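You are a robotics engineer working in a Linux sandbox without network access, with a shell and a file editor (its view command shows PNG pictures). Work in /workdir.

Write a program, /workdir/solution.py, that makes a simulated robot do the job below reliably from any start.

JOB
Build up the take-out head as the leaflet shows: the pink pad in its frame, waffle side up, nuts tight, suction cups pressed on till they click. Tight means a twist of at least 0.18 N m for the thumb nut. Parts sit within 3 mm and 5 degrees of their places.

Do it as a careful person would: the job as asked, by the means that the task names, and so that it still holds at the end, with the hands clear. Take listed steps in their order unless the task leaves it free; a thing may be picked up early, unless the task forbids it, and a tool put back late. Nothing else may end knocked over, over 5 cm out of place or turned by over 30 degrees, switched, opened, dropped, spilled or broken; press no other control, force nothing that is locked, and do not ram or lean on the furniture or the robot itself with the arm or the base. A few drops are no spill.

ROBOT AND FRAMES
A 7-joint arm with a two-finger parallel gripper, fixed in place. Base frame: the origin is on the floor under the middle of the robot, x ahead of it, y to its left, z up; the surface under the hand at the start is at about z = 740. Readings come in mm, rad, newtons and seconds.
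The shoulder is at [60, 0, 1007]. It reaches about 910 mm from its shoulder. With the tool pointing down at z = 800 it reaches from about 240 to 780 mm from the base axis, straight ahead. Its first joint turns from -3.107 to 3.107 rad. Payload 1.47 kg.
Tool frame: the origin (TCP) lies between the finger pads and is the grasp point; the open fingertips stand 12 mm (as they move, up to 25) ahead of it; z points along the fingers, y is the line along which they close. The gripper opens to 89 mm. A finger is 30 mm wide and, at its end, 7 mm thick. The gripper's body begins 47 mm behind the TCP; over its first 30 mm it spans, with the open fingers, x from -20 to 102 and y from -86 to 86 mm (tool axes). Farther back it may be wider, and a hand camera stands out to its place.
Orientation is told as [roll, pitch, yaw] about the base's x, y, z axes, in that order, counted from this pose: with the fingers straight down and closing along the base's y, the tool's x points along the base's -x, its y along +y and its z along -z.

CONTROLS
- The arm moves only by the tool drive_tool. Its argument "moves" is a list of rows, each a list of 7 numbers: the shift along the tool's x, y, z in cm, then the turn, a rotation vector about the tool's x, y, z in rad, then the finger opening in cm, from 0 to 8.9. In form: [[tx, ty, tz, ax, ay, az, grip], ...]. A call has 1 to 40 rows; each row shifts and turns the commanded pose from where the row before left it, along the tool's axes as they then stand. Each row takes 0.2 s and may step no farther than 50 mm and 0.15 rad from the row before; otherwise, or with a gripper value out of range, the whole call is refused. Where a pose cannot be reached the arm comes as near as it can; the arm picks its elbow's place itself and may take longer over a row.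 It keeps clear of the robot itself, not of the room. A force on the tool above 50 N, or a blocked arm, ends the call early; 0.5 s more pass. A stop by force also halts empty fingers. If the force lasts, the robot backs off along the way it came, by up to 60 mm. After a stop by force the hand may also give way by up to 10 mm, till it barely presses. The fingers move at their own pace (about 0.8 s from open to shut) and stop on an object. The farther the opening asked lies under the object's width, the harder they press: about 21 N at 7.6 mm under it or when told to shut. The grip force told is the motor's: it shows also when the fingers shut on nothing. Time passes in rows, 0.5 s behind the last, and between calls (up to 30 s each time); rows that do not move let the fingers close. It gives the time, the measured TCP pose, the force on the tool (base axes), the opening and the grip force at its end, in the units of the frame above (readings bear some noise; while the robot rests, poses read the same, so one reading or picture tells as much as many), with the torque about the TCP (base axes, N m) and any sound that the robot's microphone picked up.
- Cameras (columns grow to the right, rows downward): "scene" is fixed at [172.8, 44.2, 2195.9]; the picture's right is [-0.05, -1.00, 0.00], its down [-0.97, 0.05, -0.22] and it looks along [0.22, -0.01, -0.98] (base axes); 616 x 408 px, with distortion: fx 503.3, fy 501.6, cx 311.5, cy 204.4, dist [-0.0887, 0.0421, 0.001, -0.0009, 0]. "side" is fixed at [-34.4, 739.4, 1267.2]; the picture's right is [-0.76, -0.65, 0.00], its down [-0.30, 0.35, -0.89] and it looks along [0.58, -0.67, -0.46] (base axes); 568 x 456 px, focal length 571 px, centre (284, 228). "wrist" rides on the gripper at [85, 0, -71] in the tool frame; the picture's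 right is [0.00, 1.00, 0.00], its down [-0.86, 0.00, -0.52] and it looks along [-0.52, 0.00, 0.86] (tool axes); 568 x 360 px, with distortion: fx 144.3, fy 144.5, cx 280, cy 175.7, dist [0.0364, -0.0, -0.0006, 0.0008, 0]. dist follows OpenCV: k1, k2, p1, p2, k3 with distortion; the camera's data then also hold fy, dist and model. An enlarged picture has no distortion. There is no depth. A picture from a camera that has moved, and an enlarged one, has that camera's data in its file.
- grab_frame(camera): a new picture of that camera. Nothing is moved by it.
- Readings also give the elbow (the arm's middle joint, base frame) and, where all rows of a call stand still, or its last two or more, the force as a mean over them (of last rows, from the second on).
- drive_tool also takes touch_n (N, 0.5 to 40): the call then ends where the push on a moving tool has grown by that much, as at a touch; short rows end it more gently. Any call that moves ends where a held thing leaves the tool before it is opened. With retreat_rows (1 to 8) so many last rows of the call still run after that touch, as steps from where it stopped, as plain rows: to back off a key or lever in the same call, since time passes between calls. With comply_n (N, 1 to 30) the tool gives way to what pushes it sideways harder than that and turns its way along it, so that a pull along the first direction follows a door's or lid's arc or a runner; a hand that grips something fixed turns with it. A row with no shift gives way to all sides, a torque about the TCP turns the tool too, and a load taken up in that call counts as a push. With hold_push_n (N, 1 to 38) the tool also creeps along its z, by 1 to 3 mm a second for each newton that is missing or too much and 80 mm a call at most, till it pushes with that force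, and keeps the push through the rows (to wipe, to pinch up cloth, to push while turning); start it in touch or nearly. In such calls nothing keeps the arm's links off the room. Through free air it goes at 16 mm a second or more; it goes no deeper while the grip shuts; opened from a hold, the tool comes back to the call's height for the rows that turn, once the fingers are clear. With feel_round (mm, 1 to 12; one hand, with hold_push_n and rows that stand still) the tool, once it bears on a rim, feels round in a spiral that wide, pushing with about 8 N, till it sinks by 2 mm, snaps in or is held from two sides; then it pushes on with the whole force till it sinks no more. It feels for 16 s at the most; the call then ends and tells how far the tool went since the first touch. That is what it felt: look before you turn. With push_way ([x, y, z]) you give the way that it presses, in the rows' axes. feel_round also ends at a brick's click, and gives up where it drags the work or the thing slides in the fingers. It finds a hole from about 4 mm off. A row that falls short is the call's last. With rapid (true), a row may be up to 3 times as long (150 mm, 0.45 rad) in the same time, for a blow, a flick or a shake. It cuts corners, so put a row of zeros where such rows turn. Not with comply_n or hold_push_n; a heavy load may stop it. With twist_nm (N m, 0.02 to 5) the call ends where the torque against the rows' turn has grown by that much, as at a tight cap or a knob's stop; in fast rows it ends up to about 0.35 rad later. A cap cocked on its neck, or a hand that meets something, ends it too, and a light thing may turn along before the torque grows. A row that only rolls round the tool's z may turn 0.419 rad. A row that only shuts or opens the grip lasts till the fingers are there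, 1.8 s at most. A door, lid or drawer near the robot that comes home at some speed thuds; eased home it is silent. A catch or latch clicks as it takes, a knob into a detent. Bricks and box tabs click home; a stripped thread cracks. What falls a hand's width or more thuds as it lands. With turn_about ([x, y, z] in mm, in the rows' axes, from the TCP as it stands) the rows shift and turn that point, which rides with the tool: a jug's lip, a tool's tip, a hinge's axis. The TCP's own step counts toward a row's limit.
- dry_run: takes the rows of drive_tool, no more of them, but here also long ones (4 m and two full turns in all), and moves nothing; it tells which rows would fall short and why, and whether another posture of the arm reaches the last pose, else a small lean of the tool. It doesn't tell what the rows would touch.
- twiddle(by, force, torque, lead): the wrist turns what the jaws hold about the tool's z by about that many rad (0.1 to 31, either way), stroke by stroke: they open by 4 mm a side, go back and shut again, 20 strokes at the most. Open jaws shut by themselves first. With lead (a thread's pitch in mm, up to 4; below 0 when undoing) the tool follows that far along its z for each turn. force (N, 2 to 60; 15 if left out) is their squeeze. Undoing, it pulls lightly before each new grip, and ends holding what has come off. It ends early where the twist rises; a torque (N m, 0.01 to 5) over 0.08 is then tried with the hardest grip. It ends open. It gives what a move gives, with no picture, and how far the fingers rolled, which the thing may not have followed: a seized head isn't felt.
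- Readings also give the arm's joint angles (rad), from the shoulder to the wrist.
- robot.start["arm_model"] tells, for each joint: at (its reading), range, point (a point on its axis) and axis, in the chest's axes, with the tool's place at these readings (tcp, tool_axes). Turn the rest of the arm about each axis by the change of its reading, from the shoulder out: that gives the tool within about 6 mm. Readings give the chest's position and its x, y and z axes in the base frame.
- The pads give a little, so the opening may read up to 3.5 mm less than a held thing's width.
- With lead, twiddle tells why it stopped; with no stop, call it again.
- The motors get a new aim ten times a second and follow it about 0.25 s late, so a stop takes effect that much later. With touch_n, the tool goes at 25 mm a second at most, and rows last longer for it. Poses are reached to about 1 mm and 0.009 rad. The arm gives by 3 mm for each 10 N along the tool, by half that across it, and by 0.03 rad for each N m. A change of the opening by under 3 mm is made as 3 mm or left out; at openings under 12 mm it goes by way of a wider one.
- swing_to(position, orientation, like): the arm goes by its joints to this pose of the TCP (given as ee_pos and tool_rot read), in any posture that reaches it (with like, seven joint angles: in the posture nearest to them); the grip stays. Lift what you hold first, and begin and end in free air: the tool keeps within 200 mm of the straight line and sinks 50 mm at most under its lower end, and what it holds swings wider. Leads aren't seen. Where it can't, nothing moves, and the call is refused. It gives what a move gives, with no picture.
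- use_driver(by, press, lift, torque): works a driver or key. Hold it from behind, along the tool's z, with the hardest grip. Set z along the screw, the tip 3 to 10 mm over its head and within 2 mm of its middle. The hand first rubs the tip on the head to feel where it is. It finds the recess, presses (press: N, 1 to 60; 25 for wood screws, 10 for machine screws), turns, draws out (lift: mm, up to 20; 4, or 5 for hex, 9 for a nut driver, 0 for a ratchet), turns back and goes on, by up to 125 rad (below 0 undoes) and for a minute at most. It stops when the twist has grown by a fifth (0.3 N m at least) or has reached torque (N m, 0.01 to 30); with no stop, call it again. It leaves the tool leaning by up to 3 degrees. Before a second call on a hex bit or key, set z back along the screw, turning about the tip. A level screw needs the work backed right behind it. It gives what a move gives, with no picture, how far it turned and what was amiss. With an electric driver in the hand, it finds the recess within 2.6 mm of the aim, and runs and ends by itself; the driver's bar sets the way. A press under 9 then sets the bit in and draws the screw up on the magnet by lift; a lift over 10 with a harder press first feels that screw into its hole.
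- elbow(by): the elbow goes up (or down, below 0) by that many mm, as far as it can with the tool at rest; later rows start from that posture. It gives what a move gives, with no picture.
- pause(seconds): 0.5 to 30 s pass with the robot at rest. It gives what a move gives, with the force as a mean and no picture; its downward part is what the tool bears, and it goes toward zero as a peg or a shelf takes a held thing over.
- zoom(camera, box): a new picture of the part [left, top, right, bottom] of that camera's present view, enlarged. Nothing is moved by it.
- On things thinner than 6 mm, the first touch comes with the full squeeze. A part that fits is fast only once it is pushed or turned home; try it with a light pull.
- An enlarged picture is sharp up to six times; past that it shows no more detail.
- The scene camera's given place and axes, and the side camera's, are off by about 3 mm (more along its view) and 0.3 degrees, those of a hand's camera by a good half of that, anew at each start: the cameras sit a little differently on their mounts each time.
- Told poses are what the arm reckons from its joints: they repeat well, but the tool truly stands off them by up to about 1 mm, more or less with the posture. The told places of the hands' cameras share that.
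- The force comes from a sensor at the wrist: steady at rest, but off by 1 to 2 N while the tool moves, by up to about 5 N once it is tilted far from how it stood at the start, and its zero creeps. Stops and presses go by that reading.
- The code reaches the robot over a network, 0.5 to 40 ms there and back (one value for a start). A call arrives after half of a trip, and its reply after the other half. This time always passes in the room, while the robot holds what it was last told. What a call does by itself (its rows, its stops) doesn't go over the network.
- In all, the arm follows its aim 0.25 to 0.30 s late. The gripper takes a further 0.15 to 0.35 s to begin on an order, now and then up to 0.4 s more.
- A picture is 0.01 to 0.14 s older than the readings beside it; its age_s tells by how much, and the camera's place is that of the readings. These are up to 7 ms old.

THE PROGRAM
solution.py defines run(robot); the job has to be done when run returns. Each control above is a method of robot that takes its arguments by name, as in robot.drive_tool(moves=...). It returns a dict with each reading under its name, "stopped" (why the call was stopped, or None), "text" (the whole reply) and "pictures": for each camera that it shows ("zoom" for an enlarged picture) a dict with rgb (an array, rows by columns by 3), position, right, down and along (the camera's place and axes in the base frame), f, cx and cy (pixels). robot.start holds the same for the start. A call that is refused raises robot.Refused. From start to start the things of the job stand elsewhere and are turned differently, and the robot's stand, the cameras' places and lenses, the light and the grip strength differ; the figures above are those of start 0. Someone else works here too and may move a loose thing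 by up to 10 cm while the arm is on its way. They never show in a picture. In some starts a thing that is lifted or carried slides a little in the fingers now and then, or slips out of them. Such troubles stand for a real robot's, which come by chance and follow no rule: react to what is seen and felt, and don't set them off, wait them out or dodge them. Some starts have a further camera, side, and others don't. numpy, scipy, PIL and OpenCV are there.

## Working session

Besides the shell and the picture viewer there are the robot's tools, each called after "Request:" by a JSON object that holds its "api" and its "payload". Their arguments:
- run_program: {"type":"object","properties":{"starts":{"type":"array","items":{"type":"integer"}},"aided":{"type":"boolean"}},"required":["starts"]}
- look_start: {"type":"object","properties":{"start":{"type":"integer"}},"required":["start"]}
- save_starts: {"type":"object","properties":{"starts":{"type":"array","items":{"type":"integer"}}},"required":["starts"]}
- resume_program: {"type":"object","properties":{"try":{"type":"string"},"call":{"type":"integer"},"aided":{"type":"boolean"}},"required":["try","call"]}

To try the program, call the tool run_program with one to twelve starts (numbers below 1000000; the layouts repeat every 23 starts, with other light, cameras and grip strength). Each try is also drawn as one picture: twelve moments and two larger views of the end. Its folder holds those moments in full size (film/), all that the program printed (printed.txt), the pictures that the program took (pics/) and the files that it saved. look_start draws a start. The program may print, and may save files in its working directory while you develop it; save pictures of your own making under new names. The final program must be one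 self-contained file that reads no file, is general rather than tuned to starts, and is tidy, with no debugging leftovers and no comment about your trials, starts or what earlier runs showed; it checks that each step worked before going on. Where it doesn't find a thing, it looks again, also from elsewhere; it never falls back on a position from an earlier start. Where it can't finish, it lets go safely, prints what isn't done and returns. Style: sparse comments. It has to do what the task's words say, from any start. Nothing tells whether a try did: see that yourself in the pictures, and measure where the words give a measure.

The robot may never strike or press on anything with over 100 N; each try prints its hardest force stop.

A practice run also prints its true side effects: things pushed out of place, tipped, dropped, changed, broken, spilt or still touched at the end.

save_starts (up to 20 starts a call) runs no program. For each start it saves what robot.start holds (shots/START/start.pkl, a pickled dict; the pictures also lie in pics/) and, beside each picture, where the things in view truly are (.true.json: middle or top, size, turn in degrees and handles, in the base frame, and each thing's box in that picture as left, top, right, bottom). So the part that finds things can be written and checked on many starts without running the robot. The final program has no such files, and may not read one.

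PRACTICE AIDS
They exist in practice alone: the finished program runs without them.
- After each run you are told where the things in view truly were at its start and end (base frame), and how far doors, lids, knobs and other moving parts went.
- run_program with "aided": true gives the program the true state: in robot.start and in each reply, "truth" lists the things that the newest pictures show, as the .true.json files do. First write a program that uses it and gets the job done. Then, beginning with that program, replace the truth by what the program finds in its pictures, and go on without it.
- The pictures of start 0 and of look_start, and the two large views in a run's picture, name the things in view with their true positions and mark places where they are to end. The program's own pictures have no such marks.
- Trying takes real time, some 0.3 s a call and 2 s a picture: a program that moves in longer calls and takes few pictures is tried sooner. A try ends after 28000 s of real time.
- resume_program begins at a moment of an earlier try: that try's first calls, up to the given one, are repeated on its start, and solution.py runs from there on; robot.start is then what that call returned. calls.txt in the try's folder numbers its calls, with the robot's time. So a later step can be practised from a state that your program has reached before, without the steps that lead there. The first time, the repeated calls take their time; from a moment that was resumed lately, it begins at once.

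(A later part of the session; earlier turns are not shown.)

Request:
{"api": "run_program", "payload": {"starts": [23,24,25,26,27,28,29,30,31,32,33,48], "aided": true}}

```text
start 23: the program ran to its end; ended at 1299 s after 719 calls; force stops 0; side effects: none; picture: runs/025_start23/film.png
truly, at the start (base frame, mm): backing plate middle [369.0, 247.0, 746.0], turned 30.0 degrees; pink waffle pad middle [527.0, 234.0, 753.0], turned -27.0 degrees; pad frame middle [651.0, 389.0, 747.0], turned 108.0 degrees; cup arm middle [459.0, 24.0, 759.0], turned 163.0 degrees; cup arm middle [843.0, -218.0, 759.0], turned 175.0 degrees; thumb nut middle [552.0, -314.0, 749.0], turned 105.0 degrees; suction cup middle [732.0, 96.0, 751.0], turned 1.0 degrees; thumb nut middle [493.0, -106.0, 749.0], turned -20.0 degrees; suction cup middle [642.0, -158.0, 751.0], turned -175.0 degrees; thumb nut middle [510.0, -208.0, 749.0], turned 112.0 degrees; suction cup middle [320.0, -74.0, 751.0], turned -172.0 degrees; thumb nut middle [571.0, -401.0, 749.0], turned 73.0 degrees; suction cup middle [749.0, -274.0, 751.0], turned 73.0 degrees
truly, at the end (base frame, mm): backing plate middle [620.0, 20.0, 778.0], turned -90.0 degrees; pink waffle pad middle [620.0, 20.0, 793.0], turned -90.0 degrees; pad frame middle [620.0, 20.0, 791.0], turned 90.0 degrees; cup arm middle [621.0, -88.0, 787.0], turned 90.0 degrees; cup arm middle [621.0, 128.0, 787.0], turned 90.0 degrees; thumb nut middle [620.0, -88.0, 791.0], turned 127.0 degrees; suction cup middle [573.0, 128.0, 809.0], turned -26.0 degrees; thumb nut middle [620.0, -33.0, 807.0], turned -34.0 degrees; suction cup middle [573.0, -88.0, 809.0], turned -160.0 degrees; thumb nut middle [620.0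, 73.0, 807.0], turned 97.0 degrees; suction cup middle [669.0, 128.0, 809.0], turned -142.0 degrees; thumb nut middle [620.0, 128.0, 791.0], turned 91.0 degrees; suction cup middle [669.0, -88.0, 809.0], turned 72.0 degrees
Trouble: the cup arm slipped out of the fingers.
Trouble: the cup arm slipped out of the fingers.
Trouble: the suction cup wasn't where it had been.
The take-out head is built.

start 24: the program ran to its end; ended at 2050 s after 1188 calls; force stops 0; side effects: none; picture: runs/025_start24/film.png
truly, at the start (base frame, mm): backing plate middle [424.0, 230.0, 746.0], turned 35.0 degrees; pink waffle pad middle [592.0, 339.0, 753.0], turned -179.0 degrees; pad frame middle [690.0, 207.0, 747.0], turned -130.0 degrees; cup arm middle [441.0, -62.0, 759.0], turned 69.0 degrees; cup arm middle [499.0, 79.0, 759.0], turned 171.0 degrees; thumb nut middle [595.0, -121.0, 749.0], turned -9.0 degrees; suction cup middle [755.0, 88.0, 751.0], turned -17.0 degrees; thumb nut middle [482.0, -342.0, 749.0], turned 74.0 degrees; suction cup middle [608.0, -403.0, 751.0], turned -38.0 degrees; thumb nut middle [609.0, -187.0, 749.0], turned 69.0 degrees; suction cup middle [479.0, -155.0, 751.0], turned -36.0 degrees; thumb nut middle [733.0, -364.0, 749.0], turned 164.0 degrees; suction cup middle [742.0, -126.0, 751.0], turned -114.0 degrees
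truly, at the end (base frame, mm): backing plate middle [620.0, 20.0, 778.0], turned -90.0 degrees; pink waffle pad middle [620.0, 20.0, 793.0], turned 90.0 degrees; pad frame middle [620.0, 20.0, 791.0], turned -90.0 degrees; cup arm middle [621.0, -88.0, 787.0], turned 90.0 degrees; cup arm middle [620.0, 128.0, 787.0], turned 90.0 degrees; thumb nut middle [620.0, -33.0, 807.0], turned -7.0 degrees; suction cup middle [572.0, 128.0, 809.0], turned -17.0 degrees; thumb nut middle [620.0, -88.0, 791.0], turned 80.0 degrees; suction cup middle [668.0, 128.0, 809.0], turned 7.0 degrees; thumb nut middle [620.0, 73.0, 807.0], turned 39.0 degrees; suction cup middle [573.0, -88.0, 809.0], turned -21.0 degrees; thumb nut middle [620.0, 128.0, 791.0], turned 170.0 degrees; suction cup middle [669.0, -88.0, 809.0], turned -113.0 degrees
Trouble: the backing plate slipped out of the fingers.
Trouble: the backing plate slipped out of the fingers.
Trouble: the pad frame doesn't go into its place.
Trouble: the pad frame slipped out of the fingers.
Trouble: the pad frame doesn't go into its place.
Trouble: the pad frame slipped out of the fingers.
Trouble: the pad frame slipped out of the fingers.
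Trouble: the pad frame slipped out of the fingers.
Trouble: the pad frame slipped out of the fingers.
The take-out head is built.

start 25: the program ran to its end; ended at 1265 s after 731 calls; force stops 0; side effects: none; picture: runs/025_start25/film.png
truly, at the start (base frame, mm): backing plate middle [455.0, 171.0, 746.0], turned -161.0 degrees; pink waffle pad middle [495.0, 274.0, 753.0], turned -8.0 degrees; pad frame middle [645.0, 595.0, 747.0], turned 75.0 degrees; cup arm middle [701.0, 76.0, 759.0], turned -15.0 degrees; cup arm middle [513.0, -49.0, 759.0], turned 0.0 degrees; thumb nut middle [638.0, -200.0, 749.0], turned 99.0 degrees; suction cup middle [778.0, 97.0, 751.0], turned -110.0 degrees; thumb nut middle [668.0, -102.0, 749.0], turned -29.0 degrees; suction cup middle [751.0, -36.0, 751.0], turned 98.0 degrees; thumb nut middle [545.0, 77.0, 749.0], turned 86.0 degrees; suction cup middle [697.0, -207.0, 751.0], turned -62.0 degrees; thumb nut middle [422.0, 76.0, 749.0], turned -150.0 degrees; suction cup middle [761.0, 162.0, 751.0], turned -155.0 degrees
truly, at the end (base frame, mm): backing plate middle [620.0, 220.0, 778.0], turned -90.0 degrees; pink waffle pad middle [620.0, 220.0, 793.0], turned -90.0 degrees; pad frame middle [621.0, 220.0, 791.0], turned 90.0 degrees; cup arm middle [621.0, 328.0, 787.0], turned -90.0 degrees; cup arm middle [620.0, 112.0, 787.0], turned -90.0 degrees; thumb nut middle [620.0, 328.0, 791.0], turned 116.0 degrees; suction cup middle [668.0, 112.0, 809.0], turned -155.0 degrees; thumb nut middle [620.0, 112.0, 791.0], turned -39.0 degrees; suction cup middle [573.0, 328.0, 809.0], turned 128.0 degrees; thumb nut middle [620.0, 167.0, 807.0], turned 75.0 degrees; suction cup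 middle [669.0, 328.0, 809.0], turned -17.0 degrees; thumb nut middle [620.0, 273.0, 807.0], turned 153.0 degrees; suction cup middle [572.0, 112.0, 809.0], turned -170.0 degrees
Trouble: the cup arm slipped out of the fingers.
Trouble: the cup arm slipped out of the fingers.
The take-out head is built.

start 26: the program ran to its end; ended at 982 s after 619 calls; force stops 0; side effects: none; picture: runs/025_start26/film.png
truly, at the start (base frame, mm): backing plate middle [446.0, 336.0, 746.0], turned -161.0 degrees; pink waffle pad middle [732.0, 295.0, 753.0], turned 149.0 degrees; pad frame middle [651.0, 429.0, 747.0], turned -38.0 degrees; cup arm middle [734.0, 83.0, 759.0], turned -99.0 degrees; cup arm middle [352.0, -89.0, 759.0], turned -47.0 degrees; thumb nut middle [439.0, 97.0, 749.0], turned -42.0 degrees; suction cup middle [564.0, 32.0, 751.0], turned -122.0 degrees; thumb nut middle [545.0, 131.0, 749.0], turned -15.0 degrees; suction cup middle [562.0, -123.0, 751.0], turned -11.0 degrees; thumb nut middle [500.0, 235.0, 749.0], turned 3.0 degrees; suction cup middle [708.0, -111.0, 751.0], turned -34.0 degrees; thumb nut middle [530.0, -184.0, 749.0], turned 19.0 degrees; suction cup middle [722.0, -5.0, 751.0], turned -164.0 degrees
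truly, at the end (base frame, mm): backing plate middle [620.0, 220.0, 778.0], turned -90.0 degrees; pink waffle pad middle [620.0, 219.0, 793.0], turned 90.0 degrees; pad frame middle [620.0, 219.0, 791.0], turned -90.0 degrees; cup arm middle [621.0, 112.0, 787.0], turned -90.0 degrees; cup arm middle [621.0, 328.0, 787.0], turned -90.0 degrees; thumb nut middle [620.0, 112.0, 791.0], turned -69.0 degrees; suction cup middle [573.0, 112.0, 809.0], turned -123.0 degrees; thumb nut middle [620.0, 167.0, 807.0], turned -37.0 degrees; suction cup middle [573.0, 328.0, 809.0], turned 5.0 degrees; thumb nut middle [620.0, 273.0, 807.0], turned -68.0 degrees; suction cup middle [669.0, 328.0, 809.0], turned 11.0 degrees; thumb nut middle [620.0, 328.0, 791.0], turned 41.0 degrees; suction cup middle [669.0, 112.0, 809.0], turned -164.0 degrees
The take-out head is built.

start 27: the program ran to its end; ended at 1156 s after 723 calls; force stops 0; side effects: none; picture: runs/025_start27/film.png
truly, at the start (base frame, mm): backing plate middle [401.0, 457.0, 746.0], turned -27.0 degrees; pink waffle pad middle [749.0, 298.0, 753.0], turned -110.0 degrees; pad frame middle [604.0, 584.0, 747.0], turned 78.0 degrees; cup arm middle [510.0, 186.0, 759.0], turned -116.0 degrees; cup arm middle [554.0, 108.0, 759.0], turned 95.0 degrees; thumb nut middle [579.0, 20.0, 749.0], turned -172.0 degrees; suction cup middle [656.0, -69.0, 751.0], turned -120.0 degrees; thumb nut middle [527.0, -46.0, 749.0], turned -132.0 degrees; suction cup middle [510.0, 53.0, 751.0], turned 31.0 degrees; thumb nut middle [675.0, 170.0, 749.0], turned -152.0 degrees; suction cup middle [388.0, 219.0, 751.0], turned -1.0 degrees; thumb nut middle [610.0, -217.0, 749.0], turned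 27.0 degrees; suction cup middle [664.0, -123.0, 751.0], turned -19.0 degrees
truly, at the end (base frame, mm): backing plate middle [620.0, 270.0, 778.0], turned -90.0 degrees; pink waffle pad middle [620.0, 270.0, 793.0], turned -90.0 degrees; pad frame middle [620.0, 270.0, 791.0], turned 90.0 degrees; cup arm middle [621.0, 378.0, 787.0], turned -90.0 degrees; cup arm middle [621.0, 162.0, 787.0], turned 90.0 degrees; thumb nut middle [620.0, 323.0, 807.0], turned 147.0 degrees; suction cup middle [669.0, 162.0, 809.0], turned -105.0 degrees; thumb nut middle [620.0, 162.0, 791.0], turned -130.0 degrees; suction cup middle [573.0, 162.0, 809.0], turned 15.0 degrees; thumb nut middle [620.0, 217.0, 807.0], turned -94.0 degrees; suction cup middle [573.0, 378.0, 809.0], turned -147.0 degrees; thumb nut middle [620.0, 378.0, 791.0], turned 50.0 degrees; suction cup middle [669.0, 378.0, 809.0], turned 71.0 degrees
Trouble: the suction cup slipped out of the fingers.
Trouble: the suction cup wasn't where it had been.
The take-out head is built.

start 28: the program ran to its end; ended at 1868 s after 1030 calls; force stops 0; side effects: none; picture: runs/025_start28/film.png
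truly, at the start (base frame, mm): backing plate middle [445.0, 442.0, 746.0], turned 73.0 degrees; pink waffle pad middle [592.0, 539.0, 753.0], turned 165.0 degrees; pad frame middle [435.0, 606.0, 747.0], turned -137.0 degrees; cup arm middle [488.0, 279.0, 759.0], turned -141.0 degrees; cup arm middle [834.0, 34.0, 759.0], turned -34.0 degrees; thumb nut middle [546.0, 3.0, 749.0], turned -81.0 degrees; suction cup middle [773.0, -58.0, 751.0], turned -38.0 degrees; thumb nut middle [726.0, 64.0, 749.0], turned 88.0 degrees; suction cup middle [609.0, 174.0, 751.0], turned -125.0 degrees; thumb nut middle [479.0, 113.0, 749.0], turned -62.0 degrees; suction cup middle [499.0, -141.0, 751.0], turned 12.0 degrees; thumb nut middle [548.0, -163.0, 749.0], turned -174.0 degrees; suction cup middle [646.0, 109.0, 751.0], turned 90.0 degrees
truly, at the end (base frame, mm): backing plate middle [620.0, 320.0, 778.0], turned -90.0 degrees; pink waffle pad middle [620.0, 320.0, 793.0], turned -90.0 degrees; pad frame middle [620.0, 320.0, 791.0], turned -90.0 degrees; cup arm middle [621.0, 212.0, 787.0], turned 90.0 degrees; cup arm middle [620.0, 428.0, 787.0], turned -90.0 degrees; thumb nut middle [620.0, 373.0, 807.0], turned -97.0 degrees; suction cup middle [669.0, 212.0, 809.0], turned -8.0 degrees; thumb nut middle [620.0, 428.0, 791.0], turned -130.0 degrees; suction cup middle [668.0, 428.0, 809.0], turned 96.0 degrees; thumb nut middle [620.0, 267.0, 807.0], turned -73.0 degrees; suction cup middle [572.0, 428.0, 809.0], turned 49.0 degrees; thumb nut middle [620.0, 212.0, 791.0], turned -156.0 degrees; suction cup middle [573.0, 212.0, 809.0], turned 91.0 degrees
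Trouble: the backing plate slipped out of the fingers.
Trouble: the pad slipped out of the fingers.
Trouble: the pad wasn't where it had been.
Trouble: the thumb nut slipped out of the fingers.
Trouble: the cup arm wasn't where it had been.
Trouble: the suction cup slipped out of the fingers.
Trouble: the suction cup wasn't where it had been.
Trouble: the suction cup slipped out of the fingers.
Trouble: the suction cup slipped out of the fingers.
Trouble: the suction cup wasn't where it had been.
The take-out head is built.

start 29: the program ran to its end; ended at 1935 s after 1055 calls; force stops 0; side effects: none; picture: runs/025_start29/film.png
truly, at the start (base frame, mm): backing plate middle [462.0, 198.0, 746.0], turned 67.0 degrees; pink waffle pad middle [687.0, 316.0, 753.0], turned -46.0 degrees; pad frame middle [480.0, 453.0, 747.0], turned -84.0 degrees; cup arm middle [550.0, -106.0, 759.0], turned 76.0 degrees; cup arm middle [601.0, -232.0, 759.0], turned -169.0 degrees; thumb nut middle [742.0, 58.0, 749.0], turned 71.0 degrees; suction cup middle [721.0, -57.0, 751.0], turned 65.0 degrees; thumb nut middle [387.0, -232.0, 749.0], turned 15.0 degrees; suction cup middle [577.0, 23.0, 751.0], turned -151.0 degrees; thumb nut middle [662.0, 33.0, 749.0], turned 157.0 degrees; suction cup middle [721.0, -134.0, 751.0], turned 102.0 degrees; thumb nut middle [467.0, -235.0, 749.0], turned 104.0 degrees; suction cup middle [674.0, -239.0, 751.0], turned 12.0 degrees
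truly, at the end (base frame, mm): backing plate middle [621.0, 170.0, 778.0], turned 90.0 degrees; pink waffle pad middle [620.0, 170.0, 793.0], turned -90.0 degrees; pad frame middle [621.0, 169.0, 791.0], turned -90.0 degrees; cup arm middle [620.0, 62.0, 787.0], turned 90.0 degrees; cup arm middle [620.0, 278.0, 787.0], turned -90.0 degrees; thumb nut middle [620.0, 278.0, 791.0], turned -111.0 degrees; suction cup middle [668.0, 62.0, 809.0], turned 80.0 degrees; thumb nut middle [620.0, 62.0, 791.0], turned 37.0 degrees; suction cup middle [668.0, 277.0, 809.0], turned 75.0 degrees; thumb nut middle [620.0, 117.0, 807.0], turned 85.0 degrees; suction cup middle [572.0, 62.0, 809.0], turned 118.0 degrees; thumb nut middle [620.0, 223.0, 807.0], turned 119.0 degrees; suction cup middle [572.0, 278.0, 809.0], turned 53.0 degrees
Trouble: the backing plate slipped out of the fingers.
Trouble: the pad wasn't where it had been.
Trouble: the thumb nut slipped out of the fingers.
Trouble: the cup arm slipped out of the fingers.
Trouble: the cup arm slipped out of the fingers.
Trouble: the cup arm doesn't stay put.
Trouble: the cup arm slipped out of the fingers.
Trouble: the cup arm slipped out of the fingers.
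Trouble: the suction cup wasn't where it had been.
The take-out head is built.

start 30: the program ran to its end; ended at 1383 s after 786 calls; force stops 0; side effects: none; picture: runs/025_start30/film.png
truly, at the start (base frame, mm): backing plate middle [594.0, 333.0, 746.0], turned -100.0 degrees; pink waffle pad middle [494.0, 307.0, 753.0], turned -105.0 degrees; pad frame middle [815.0, 377.0, 747.0], turned 10.0 degrees; cup arm middle [549.0, -40.0, 759.0], turned -95.0 degrees; cup arm middle [490.0, -205.0, 759.0], turned -93.0 degrees; thumb nut middle [500.0, 180.0, 749.0], turned -107.0 degrees; suction cup middle [579.0, -312.0, 751.0], turned -58.0 degrees; thumb nut middle [538.0, 22.0, 749.0], turned -113.0 degrees; suction cup middle [491.0, -132.0, 751.0], turned 13.0 degrees; thumb nut middle [434.0, 14.0, 749.0], turned 146.0 degrees; suction cup middle [767.0, -140.0, 751.0], turned 14.0 degrees; thumb nut middle [571.0, -122.0, 749.0], turned -19.0 degrees; suction cup middle [763.0, -261.0, 751.0], turned 77.0 degrees
truly, at the end (base frame, mm): backing plate middle [620.0, 120.0, 778.0], turned -90.0 degrees; pink waffle pad middle [620.0, 120.0, 793.0], turned -90.0 degrees; pad frame middle [620.0, 120.0, 791.0], turned 90.0 degrees; cup arm middle [620.0, 12.0, 787.0], turned -90.0 degrees; cup arm middle [621.0, 228.0, 787.0], turned -90.0 degrees; thumb nut middle [620.0, 173.0, 807.0], turned -162.0 degrees; suction cup middle [573.0, 228.0, 809.0], turned -12.0 degrees; thumb nut middle [620.0, 67.0, 807.0], turned -137.0 degrees; suction cup middle [572.0, 12.0, 809.0], turned 13.0 degrees; thumb nut middle [620.0, 228.0, 791.0], turned 137.0 degrees; suction cup middle [668.0, 12.0, 809.0], turned 28.0 degrees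; thumb nut middle [620.0, 12.0, 791.0], turned -23.0 degrees; suction cup middle [669.0, 228.0, 809.0], turned 92.0 degrees
Trouble: the cup arm slipped out of the fingers.
Trouble: the cup arm slipped out of the fingers.
Trouble: the cup arm slipped out of the fingers.
Trouble: the cup arm slipped out of the fingers.
The take-out head is built.

start 31: the program ran to its end; ended at 1123 s after 657 calls; force stops 0; side effects: none; picture: runs/025_start31/film.png
truly, at the start (base frame, mm): backing plate middle [732.0, 271.0, 746.0], turned -72.0 degrees; pink waffle pad middle [507.0, 362.0, 753.0], turned 176.0 degrees; pad frame middle [606.0, 534.0, 747.0], turned -105.0 degrees; cup arm middle [607.0, -275.0, 759.0], turned -58.0 degrees; cup arm middle [424.0, 265.0, 759.0], turned -2.0 degrees; thumb nut middle [428.0, -246.0, 749.0], turned 158.0 degrees; suction cup middle [652.0, 32.0, 751.0], turned -149.0 degrees; thumb nut middle [772.0, -52.0, 749.0], turned 39.0 degrees; suction cup middle [530.0, -139.0, 751.0], turned 67.0 degrees; thumb nut middle [557.0, 87.0, 749.0], turned 70.0 degrees; suction cup middle [525.0, -55.0, 751.0], turned 25.0 degrees; thumb nut middle [691.0, -139.0, 749.0], turned -140.0 degrees; suction cup middle [653.0, -78.0, 751.0], turned 150.0 degrees
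truly, at the end (base frame, mm): backing plate middle [620.0, 220.0, 778.0], turned -90.0 degrees; pink waffle pad middle [620.0, 220.0, 793.0], turned 90.0 degrees; pad frame middle [620.0, 220.0, 791.0], turned -90.0 degrees; cup arm middle [621.0, 328.0, 787.0], turned -90.0 degrees; cup arm middle [621.0, 112.0, 787.0], turned -90.0 degrees; thumb nut middle [620.0, 328.0, 791.0], turned -164.0 degrees; suction cup middle [573.0, 112.0, 809.0], turned -149.0 degrees; thumb nut middle [620.0, 273.0, 807.0], turned -2.0 degrees; suction cup middle [669.0, 327.0, 809.0], turned 112.0 degrees; thumb nut middle [620.0, 167.0, 807.0], turned 87.0 degrees; suction cup middle [573.0, 328.0, 809.0], turned 55.0 degrees; thumb nut middle [620.0, 112.0, 791.0], turned -136.0 degrees; suction cup middle [669.0, 111.0, 809.0], turned 150.0 degrees
Trouble: the cup arm slipped out of the fingers.
The take-out head is built.

start 32: the program ran to its end; ended at 1271 s after 744 calls; force stops 0; side effects: none; picture: runs/025_start32/film.png
truly, at the start (base frame, mm): backing plate middle [494.0, 436.0, 746.0], turned 134.0 degrees; pink waffle pad middle [632.0, 393.0, 753.0], turned 75.0 degrees; pad frame middle [783.0, 438.0, 747.0], turned 39.0 degrees; cup arm middle [582.0, -156.0, 759.0], turned 93.0 degrees; cup arm middle [776.0, -183.0, 759.0], turned -171.0 degrees; thumb nut middle [743.0, 27.0, 749.0], turned 118.0 degrees; suction cup middle [750.0, 277.0, 751.0], turned 7.0 degrees; thumb nut middle [689.0, -127.0, 749.0], turned -148.0 degrees; suction cup middle [745.0, 132.0, 751.0], turned 29.0 degrees; thumb nut middle [423.0, -154.0, 749.0], turned -62.0 degrees; suction cup middle [470.0, -239.0, 751.0], turned 81.0 degrees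; thumb nut middle [439.0, -44.0, 749.0], turned 14.0 degrees; suction cup middle [568.0, 95.0, 751.0], turned -160.0 degrees
truly, at the end (base frame, mm): backing plate middle [670.0, 170.0, 778.0], turned 90.0 degrees; pink waffle pad middle [670.0, 170.0, 793.0], turned 90.0 degrees; pad frame middle [670.0, 170.0, 791.0], turned 90.0 degrees; cup arm middle [671.0, 62.0, 787.0], turned 90.0 degrees; cup arm middle [671.0, 278.0, 787.0], turned -90.0 degrees; thumb nut middle [670.0, 117.0, 807.0], turned 105.0 degrees; suction cup middle [719.0, 278.0, 809.0], turned -99.0 degrees; thumb nut middle [670.0, 223.0, 807.0], turned -172.0 degrees; suction cup middle [719.0, 62.0, 809.0], turned 30.0 degrees; thumb nut middle [670.0, 278.0, 791.0], turned -44.0 degrees; suction cup middle [623.0, 278.0, 809.0], turned 141.0 degrees; thumb nut middle [670.0, 62.0, 791.0], turned 6.0 degrees; suction cup middle [623.0, 62.0, 809.0], turned 169.0 degrees
Trouble: the backing plate slipped out of the fingers.
Trouble: the cup arm slipped out of the fingers.
The take-out head is built.

start 33: the program ran to its end; ended at 1696 s after 936 calls; force stops 0; side effects: none; picture: runs/025_start33/film.png
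truly, at the start (base frame, mm): backing plate middle [561.0, 110.0, 746.0], turned -76.0 degrees; pink waffle pad middle [405.0, 52.0, 753.0], turned -76.0 degrees; pad frame middle [688.0, 199.0, 747.0], turned -178.0 degrees; cup arm middle [674.0, -255.0, 759.0], turned -98.0 degrees; cup arm middle [790.0, -451.0, 759.0], turned 54.0 degrees; thumb nut middle [382.0, -209.0, 749.0], turned 125.0 degrees; suction cup middle [759.0, -5.0, 751.0], turned -114.0 degrees; thumb nut middle [702.0, -340.0, 749.0], turned 108.0 degrees; suction cup middle [556.0, -175.0, 751.0], turned -77.0 degrees; thumb nut middle [412.0, -432.0, 749.0], turned 132.0 degrees; suction cup middle [584.0, -419.0, 751.0], turned -12.0 degrees; thumb nut middle [439.0, -150.0, 749.0], turned 14.0 degrees; suction cup middle [488.0, -313.0, 751.0], turned -13.0 degrees
truly, at the end (base frame, mm): backing plate middle [621.0, -80.0, 778.0], turned -90.0 degrees; pink waffle pad middle [620.0, -80.0, 793.0], turned -90.0 degrees; pad frame middle [621.0, -80.0, 791.0], turned 90.0 degrees; cup arm middle [620.0, 28.0, 787.0], turned -90.0 degrees; cup arm middle [620.0, -188.0, 787.0], turned 90.0 degrees; thumb nut middle [620.0, -27.0, 807.0], turned 108.0 degrees; suction cup middle [668.0, -188.0, 809.0], turned -129.0 degrees; thumb nut middle [620.0, -188.0, 791.0], turned 40.0 degrees; suction cup middle [572.0, -188.0, 809.0], turned -107.0 degrees; thumb nut middle [620.0, 28.0, 791.0], turned 113.0 degrees; suction cup middle [668.0, 28.0, 809.0], turned 33.0 degrees; thumb nut middle [620.0, -133.0, 807.0], turned 3.0 degrees; suction cup middle [572.0, 28.0, 809.0], turned 31.0 degrees
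Trouble: the cup arm doesn't sit in its place.
Trouble: the cup arm slipped out of the fingers.
Trouble: the cup arm slipped out of the fingers.
Trouble: the cup arm slipped out of the fingers.
Trouble: the cup arm slipped out of the fingers.
Trouble: the thumb nut slipped out of the fingers.
Trouble: the thumb nut slipped out of the fingers.
The take-out head is built.

start 48: the program ran to its end; ended at 1614 s after 871 calls; force stops 0; side effects: none; picture: runs/025_start48/film.png
truly, at the start (base frame, mm): backing plate middle [455.0, 171.0, 746.0], turned -161.0 degrees; pink waffle pad middle [495.0, 274.0, 753.0], turned -8.0 degrees; pad frame middle [645.0, 595.0, 747.0], turned 75.0 degrees; cup arm middle [701.0, 76.0, 759.0], turned -15.0 degrees; cup arm middle [513.0, -49.0, 759.0], turned 0.0 degrees; thumb nut middle [638.0, -200.0, 749.0], turned 99.0 degrees; suction cup middle [778.0, 97.0, 751.0], turned -110.0 degrees; thumb nut middle [668.0, -102.0, 749.0], turned -29.0 degrees; suction cup middle [751.0, -36.0, 751.0], turned 98.0 degrees; thumb nut middle [545.0, 77.0, 749.0], turned 86.0 degrees; suction cup middle [697.0, -207.0, 751.0], turned -62.0 degrees; thumb nut middle [422.0, 76.0, 749.0], turned -150.0 degrees; suction cup middle [761.0, 162.0, 751.0], turned -155.0 degrees
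truly, at the end (base frame, mm): backing plate middle [620.0, 220.0, 778.0], turned -90.0 degrees; pink waffle pad middle [620.0, 220.0, 793.0], turned -90.0 degrees; pad frame middle [620.0, 220.0, 791.0], turned 90.0 degrees; cup arm middle [621.0, 328.0, 787.0], turned -90.0 degrees; cup arm middle [621.0, 112.0, 787.0], turned -90.0 degrees; thumb nut middle [620.0, 112.0, 791.0], turned 105.0 degrees; suction cup middle [669.0, 112.0, 809.0], turned -140.0 degrees; thumb nut middle [620.0, 273.0, 807.0], turned -57.0 degrees; suction cup middle [573.0, 328.0, 809.0], turned 113.0 degrees; thumb nut middle [620.0, 328.0, 791.0], turned 16.0 degrees; suction cup middle [669.0, 328.0, 809.0], turned -17.0 degrees; thumb nut middle [620.0, 167.0, 807.0], turned -175.0 degrees; suction cup middle [573.0, 112.0, 809.0], turned 174.0 degrees
Trouble: the backing plate slipped out of the fingers.
Trouble: the backing plate wasn't where it had been.
Trouble: the pad frame slipped out of the fingers.
Trouble: the pad frame slipped out of the fingers.
Trouble: the thumb nut slipped out of the fingers.
Trouble: the thumb nut wasn't where it had been.
Trouble: the cup arm slipped out of the fingers.
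Trouble: the cup arm slipped out of the fingers.
The take-out head is built.
```

```bash
cd /workdir; diff -rq src tmp/src_025; python summ.py 025 24 | cut -c1-1900; python summ.py 025 33 29 | cut -c1-1500
```

```text
== start 24 upd  |48 plate: DROP [T@79 backing plate slipped] search upd upd loc(plate 435.3,186.8,752.2 up-1.0 w1.22)  |122 plate: fetch(plate) set_down DROP heard:thud [T@185 backing plate slipped] search upd upd loc(plate 423.3,162.1,751.8 up-1.0 w1.25)  |225 plate: fetch(plate) SWING set_down fetch(plate) set_down  |390 pad:  |422 frame: rub! rub! rub! rub! rub! rub! rub! rub! rub! rub! rub! [T@591 pad frame doesn't go into its place] set_down e0.76  |612 pad:  |612 frame: [T@628 pad frame slipped] search upd loc(frame 575.3,298.0,740.1 up1.0 w1.26)  |680 pad:  |680 frame: rub! rub! rub! rub! rub! rub! rub! rub! rub! rub! rub! [T@851 pad frame doesn't go into its place] set_down e0.77  |873 pad:  |873 frame: heard:thud [T@890 pad frame slipped] search upd loc(frame 606.5,250.2,740.4 up1.0 w1.36)  |939 pad:  |939 frame: [T@954 pad frame slipped] search upd loc(frame 604.5,249.7,740.1 up1.0 w1.36)  |1000 pad:  |1000 frame: DROP [T@1014 pad frame slipped] search upd loc(frame 606.8,249.7,740.4 up1.0 w1.36)  |1062 pad:  |1062 frame: DROP [T@1078 pad frame slipped] search upd loc(frame 497.4,33.7,813.3 up-0.05 w0.5) upd loc(frame 613.3,254.4,740.1 up1.0 w1.34)  |1172 pad:  |1172 frame:  |1202 nut: tight  |1351 nut: e0.79 tight  |1503 arm: rub  |1545 arm: rub rub e0.75  |1592 nut: loose tight  |1750 nut: tight  |1909 cup: i0.34 i0.42  |1944 cup:  |1975 cup:  |2009 cup:
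== start 33 upd  |43 plate: e0.79  |89 pad:  |116 frame:  |148 nut: tight  |282 nut: tight fetch(cup) set_down  |464 arm: DROP rub rub e0.60 [T@509 cup arm doesn't sit in its place] search upd loc(arm 578.3,-117.1,806.8 up0.67 w0.32) upd loc(arm 242.3,-195.2,830.1 up-0.94 w-0.1) loc(arm 620.3,-187.4,771.4 up1.0 w1.36)  |628 arm: fetch(arm) set_down DROP [T@703 cup arm slipped] search upd loc(arm 590.4,-137.7,794.1 up0.1 w0.48) upd loc(arm 309.8,117.8,741.4 up1.0 w1.26)  |779 arm: e0.77  |847 arm: [T@862 cup arm slipped] search upd loc(arm 308.7,117.3,740.5 up1.0 w1.24)  |883 arm: DROP heard:thud [T@928 cup arm slipped] search upd loc(arm 662.2,-10.8,770.1 up-0.06 w0.05) upd loc(arm 427.0,82.4,740.3 up1.0 w1.26)  |1002 arm: DROP heard:thud [T@1046 cup arm slipped] search upd loc(arm 497.1,63.3,741.0 up1.0 w1.22)  |1065 arm: rub  |1129 nut: tight  |1278 nut: [T@1292 thumb nut slipped] search upd loc(nut 386.9,-436.6,753.7 up-0.0 w2.41)  |1313 nut: fetch(nut) set_down heard:thud [T@1343 thumb nut slipped] search upd upd loc(nut 225.6,-442.4,747.2 up0.54 w2.4)  |1368 nut: fetch(nut) set_down tight  |1560 cup:  |1595 cup:  |1626 cup: i0.48  |1655 cup: i0.38
== start 29 upd  |47 plate: DROP [T@79 backing plate slipped] search upd loc(plate 476.1,155.5,740.2 up1.0 w1.66)  |106 plate:  |164 pad: e0.00 [T@168 pad wasn't where it had been] search upd loc(pad 682.5,413.6,740.3 up1.0 w2.66)  |199 pad: fetch(pad) set_down  |286 frame: e0.78  |316 nut: tight  |455 nut: [T@468 thumb nut slipped] search upd upd loc(nut 693.7,59.2,758.8 up-1.0 w1.54)  |503 nut: fetch(nut) e0.76 set_down fetch(nut) set_down tight fetch(cup) set_down  |761 arm: rub rub  |805 arm: DROP [T@819 cup arm slipped] search upd loc(arm 601.7,-232.0,740.9 up1.0 w1.65)  |838 arm: DROP heard:thud [T@883 cup arm slipped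] search upd loc(arm 579.0,189.4,802.0 up0.03 w0.32) upd loc(arm 649.9,-206.4,749.1 up0.02 w1.52)  |956 arm: fetch(arm) e0.77 [T@1006 cup arm doesn't stay put]  |1011 arm: fetch(arm) e0.77 e0.75 set_down fetch(arm) e0.78 set_down heard:thud [T@1064 cup arm slipped] search upd loc(arm 526.7,-154.3,740.5 up1.0 w1.4)  |1085 arm: DROP [T@1131 cup arm slipped] search upd loc(arm 576.4,184.7,826.6 up-0.92 w0.16) upd loc(cup 543.4,55.0,747.7 up0.34 w1.55) loc(arm 573.7,-6.9,750.3 up-0.01 w1.15)  |1232 arm: fetch(arm) set_down fetch(arm) set_down rub rub  |1383 nut: tight  |1526 nut: tight  |1676 cup: fetch(cup) e0.78 set_down fetch(cup) set_down  |1768 cup:  |1802 cup: e0.14 [T@1808 suction cup wasn't where it had been] search upd loc(cup 678.9,-250.7,747.7 up0.36 w1.63)  |1829 cup: fetch(cup) e0.72 set_down i0.38 i0.29  |1897 cup: i0.36 i0.40
```

```bash
cd /workdir && f=runs/025_start24/log.txt; for n in $(grep -n "^INSERT" $f | cut -d: -f1 | sed -n '3p;5p'); do sed -n "$((n-5)),$((n+19))p" $f | grep -v "zoom" | cut -c1-140; echo ---; done; grep -n "^CONFIRM\|^EXAMINE <pad \[\|^EXAMINE <backing plate \[6\|^CALIB" $f | cut -c1-170 | head -12
```

```text
  #194 dr 7 touch_n=5 t400 590.9 339.8 770.3 | -0.0 0.0 -3.13 F 0.1 0.9 0.9 Mz 0.0 g 52.4 0.1 q3 -0.39  
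  #195 dr 2  t402 590.9 339.8 770.7 | -0.0 0.0 -3.13 F 0.2 0.8 0.7 Mz 0.01 g 42.3 26.7 q3 -0.39  
IN_HAND [-0.2 0.0 30.6 y3.142 l0.000] -> ([-0.3 -0.0 30.6 y-3.142 l0.000] 0.62)
  #197 dr 3  t403 591.0 338.8 809.8 | -0.0 -0.0 -3.13 F -0.5 0.2 -0.1 Mz 0.0 g 42.3 27.1 q3 -0.4  
INSERT [620.0 19.2 780.6 y1.570 l0.000] 5 1.6 6.0
  #198 dr 16  t407 620.3 19.7 884.3 | -0.0 0.0 1.57 F 0.3 0.7 -0.7 Mz -0.01 g 42.3 26.8 q3 -0.85  
  #199 el 0 by=150 t408 620.3 19.4 884.5 | -0.0 0.0 1.57 F 0.0 -0.2 -0.4 Mz 0.0 g 42.3 26.8 q3 -0.41  
  #200 dr 4  t410 620.0 19.2 851.5 | 0.0 -0.0 1.57 F 0.3 0.6 -0.5 Mz 0.0 g 42.3 27.2 q3 -0.4  
IN_HAND [-0.3 -0.0 37.6 y-3.142 l0.000] -> ([-0.3 0.0 30.6 y-3.142 l0.002] 0.61)
  #202 dr 4 touch_n=5 t412 620.0 18.5 820.7 | 0.0 -0.0 1.57 F -0.2 0.3 -0.1 Mz -0.01 g 42.3 26.3 q3 -0.38  
  #203 dr 3  t413 620.3 19.0 820.9 | 0.0 -0.0 1.57 F 0.2 -0.1 -0.7 Mz 0.0 g 42.3 27.0 q3 -0.38  
  #204 dr 5 touch_n=3.5 t415 620.3 19.6 810.7 | 0.0 0.0 1.57 F -0.1 0.6 0.4 Mz -0.01 g 42.3 26.9 q3 -0.38 TOUCH 
  #205 dr 2  t416 620.4 19.6 810.7 | 0.0 0.0 1.57 F -0.3 0.4 0.5 Mz -0.01 g 42.3 27.0 q3 -0.38  
  #206 dr 3  t417 620.4 19.6 810.6 | 0.0 0.0 1.57 F -0.4 0.3 2.4 Mz 0.0 g 42.3 27.3 q3 -0.38  
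  #207 dr 3  t418 620.4 19.6 810.6 | -0.0 0.0 1.57 F -1.2 1.5 5.7 Mz -0.02 g 42.3 27.4 q3 -0.38  
LOWER 811.24 6.0 -> -0.64
  #208 dr 1  t419 620.4 19.6 810.6 | -0.0 0.0 1.57 F 0.4 0.3 1.1 Mz 0.0 g 42.3 27.1 q3 -0.38  
  #209 dr 2  t420 620.4 19.6 809.6 | -0.0 0.0 1.57 F -0.3 0.2 0.3 Mz 0.0 g 52.4 0.1 q3 -0.37  
  #210 dr 6  t422 619.8 19.7 858.2 | -0.0 0.0 1.57 F -0.2 1.0 0.0 Mz -0.01 g 52.4 0.2 q3 -0.4  
CONFIRM <pad [620.4 19.8 780.0 y1.567 l0.000]> [620.0 19.2 780.6 y1.570 l0.000]
EXAMINE <pad [620.4 19.8 780.0 y1.567 l0.000]> [620.0 19.2 780.6 y1.570 l0.000] -> ([620.1 19.5 780.5 y1.567 l0.001] 0.86)
LAY pad frame [619.5 19.8 784.2 y1.570 l0.000] 28.8
---
  #341 dr 7 touch_n=5 t621 579.6 300.0 763.9 | 0.0 0.0 -1.05 F 0.0 0.9 0.4 Mz -0.01 g 64.4 0.0 q3 0.35  
  #342 dr 2  t623 579.6 300.0 764.0 | 0.0 0.0 -1.05 F -0.1 0.9 0.9 Mz -0.01 g 55.9 27.7 q3 0.35  
IN_HAND [0.2 0.0 24.0 y0.000 l0.003] -> ([-0.3 0.1 24.0 y-0.000 l0.003] 0.87)
  #344 dr 3  t624 579.7 300.1 804.4 | -0.0 0.0 -1.04 F 0.2 0.8 -0.8 Mz 0.0 g 55.9 27.5 q3 0.38  
INSERT [619.5 19.8 784.2 y1.570 l0.000] 28.8 1.6 6.0
  #345 dr 12  t626 586.6 249.4 885.4 | 0.0 -0.0 -1.14 F 0.3 0.4 0.6 Mz 0.0 g 45.3 0.0 q3 0.39 stopped in row 5: the held thing left the tool
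  #346 dr 5  t628 586.8 249.6 885.2 | -0.0 -0.0 -1.14 F 0.1 0.5 0.2 Mz 0.0 g 0.0 22.1 q3 0.39  
TROUBLE in lay the pad frame slipped out of the fingers
CLEAR_HAND
  #347 dr 2  t629 586.8 249.6 885.2 | -0.0 -0.0 -1.14 F 0.1 0.7 0.2 Mz 0.0 g 6.0 0.0 q3 0.39  
  #348 dr 4  t630 586.2 248.8 915.4 | 0.0 -0.0 -1.14 F 0.2 0.8 0.4 Mz -0.01 g 6.0 0.0 q3 0.4  
  #349 dr 1  t631 586.3 248.9 915.6 | -0.0 -0.0 -1.14 F 0.6 0.9 0.4 Mz -0.01 g 6.0 0.1 q3 0.4  
FIND_LOST
SEARCH pad frame [586.8, 249.6, 747.0]
  #350 dr 1  t632 597.4 227.4 910.1 | -0.0 -0.0 -1.13 F 0.0 1.0 0.3 Mz 0.0 g 29.9 0.2 q3 0.39  
  #351 dr 3  t634 597.4 227.3 910.2 | -0.0 -0.0 -1.13 F -0.2 0.7 0.4 Mz 0.0 g 29.9 0.1 q3 0.39  
UPDATE . -> .
LOOSE cup(480,-155,740) cup(741,-125,740) cup(753,88,740) cup(610,-401,740) nut(610,-186,740) nut(596,-121,740) nut(733,-361,740) nut(485,-3
IDENTIFY pad frame [575.4, 298.06, 747.02]
  #353 dr 20  t644 555.6 312.9 949.7 | -0.01 0.0 2.46 F 0.0 0.5 0.3 Mz -0.01 g 29.9 0.1 q3 0.04  
  #354 dr 3  t645 556.5 314.1 949.9 | 0.0 0.0 2.47 F 0.2 0.4 0.6 Mz 0.0 g 29.9 0.1 q3 0.04  
  #356 dr 5  t647 551.0 300.5 950.6 | 0.0 0.0 3.07 F 0.3 0.4 0.7 Mz 0.0 g 29.9 0.0 q3 0.12  
---
41:CALIBRATE . [613.5 19.8 740.0 y1.571 l0.000] -> [619.5 19.8 740.0 y1.570 l0.000]
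258:CONFIRM <backing plate [620.1 19.4 771.9 y-1.573 l0.000]> [619.5 19.8 772.2 y1.570 l0.000]
260:EXAMINE <backing plate [620.1 19.4 771.9 y-1.573 l0.000]> [619.5 19.8 772.2 y-1.572 l0.000] -> ([620.0 19.2 772.2 y-1.582 l0.002] 0.86)
267:EXAMINE <pad [590.1 336.5 740.0 y-3.134 l0.000]> [590.1 336.5 740.0 y-3.134 l0.000] -> ([590.8 338.9 740.1 y-3.131 l0.000] 0.84)
291:CONFIRM <pad [620.4 19.8 780.0 y1.567 l0.000]> [620.0 19.2 780.6 y1.570 l0.000]
293:EXAMINE <pad [620.4 19.8 780.0 y1.567 l0.000]> [620.0 19.2 780.6 y1.570 l0.000] -> ([620.1 19.5 780.5 y1.567 l0.001] 0.86)
452:CONFIRM <pad [620.1 19.5 780.5 y1.567 l0.000]> [620.0 19.2 780.6 y1.570 l0.000]
454:EXAMINE <pad [620.1 19.5 780.5 y1.567 l0.000]> [620.0 19.2 780.6 y1.570 l0.000] -> ([619.6 19.7 780.4 y1.568 l0.002] 0.76)
501:CONFIRM <pad [619.6 19.7 780.4 y1.568 l0.000]> [620.0 19.2 780.6 y1.570 l0.000]
503:EXAMINE <pad [619.6 19.7 780.4 y1.568 l0.000]> [620.0 19.2 780.6 y1.570 l0.000] -> ([619.3 19.7 780.6 y1.567 l0.003] 0.92)
668:CONFIRM <pad [619.3 19.7 780.6 y1.567 l0.000]> [620.0 19.2 780.6 y1.570 l0.000]
670:EXAMINE <pad [619.3 19.7 780.6 y1.567 l0.000]> [620.0 19.2 780.6 y1.570 l0.000] -> ([619.6 19.6 780.5 y1.571 l0.002] 0.77)
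```

```bash
cd /workdir && ls && wc -l src/*
```

```text
__pycache__
ba.py
ba2.py
build.sh
cases.py
dbg.py
dev.py
ed.py
exp.py
exp_drop.py
exp_slip.py
explib.py
loc.py
logpics.py
mont.py
ortho_test.py
pics
runs
shots
solution.py
src
start0
summ.py
t1.py
t10.py
t11.py
t12.py
t13.py
t14.py
t15.py
t16.py
t17.py
t18.py
t19.py
t2.py
t20.py
t21.py
t22.py
t23.py
t24.py
t25.py
t26.py
t27.py
t3.py
t4.py
t5.py
t6.py
t7.py
t8.py
t9.py
tmp
  187 src/a_geom.py
  175 src/b_parts.py
  175 src/c_fit.py
  196 src/d_find.py
  144 src/e_arm.py
   57 src/f_eyes.py
  235 src/g_bench.py
  343 src/h_hand.py
  278 src/i_job.py
 1790 total
```

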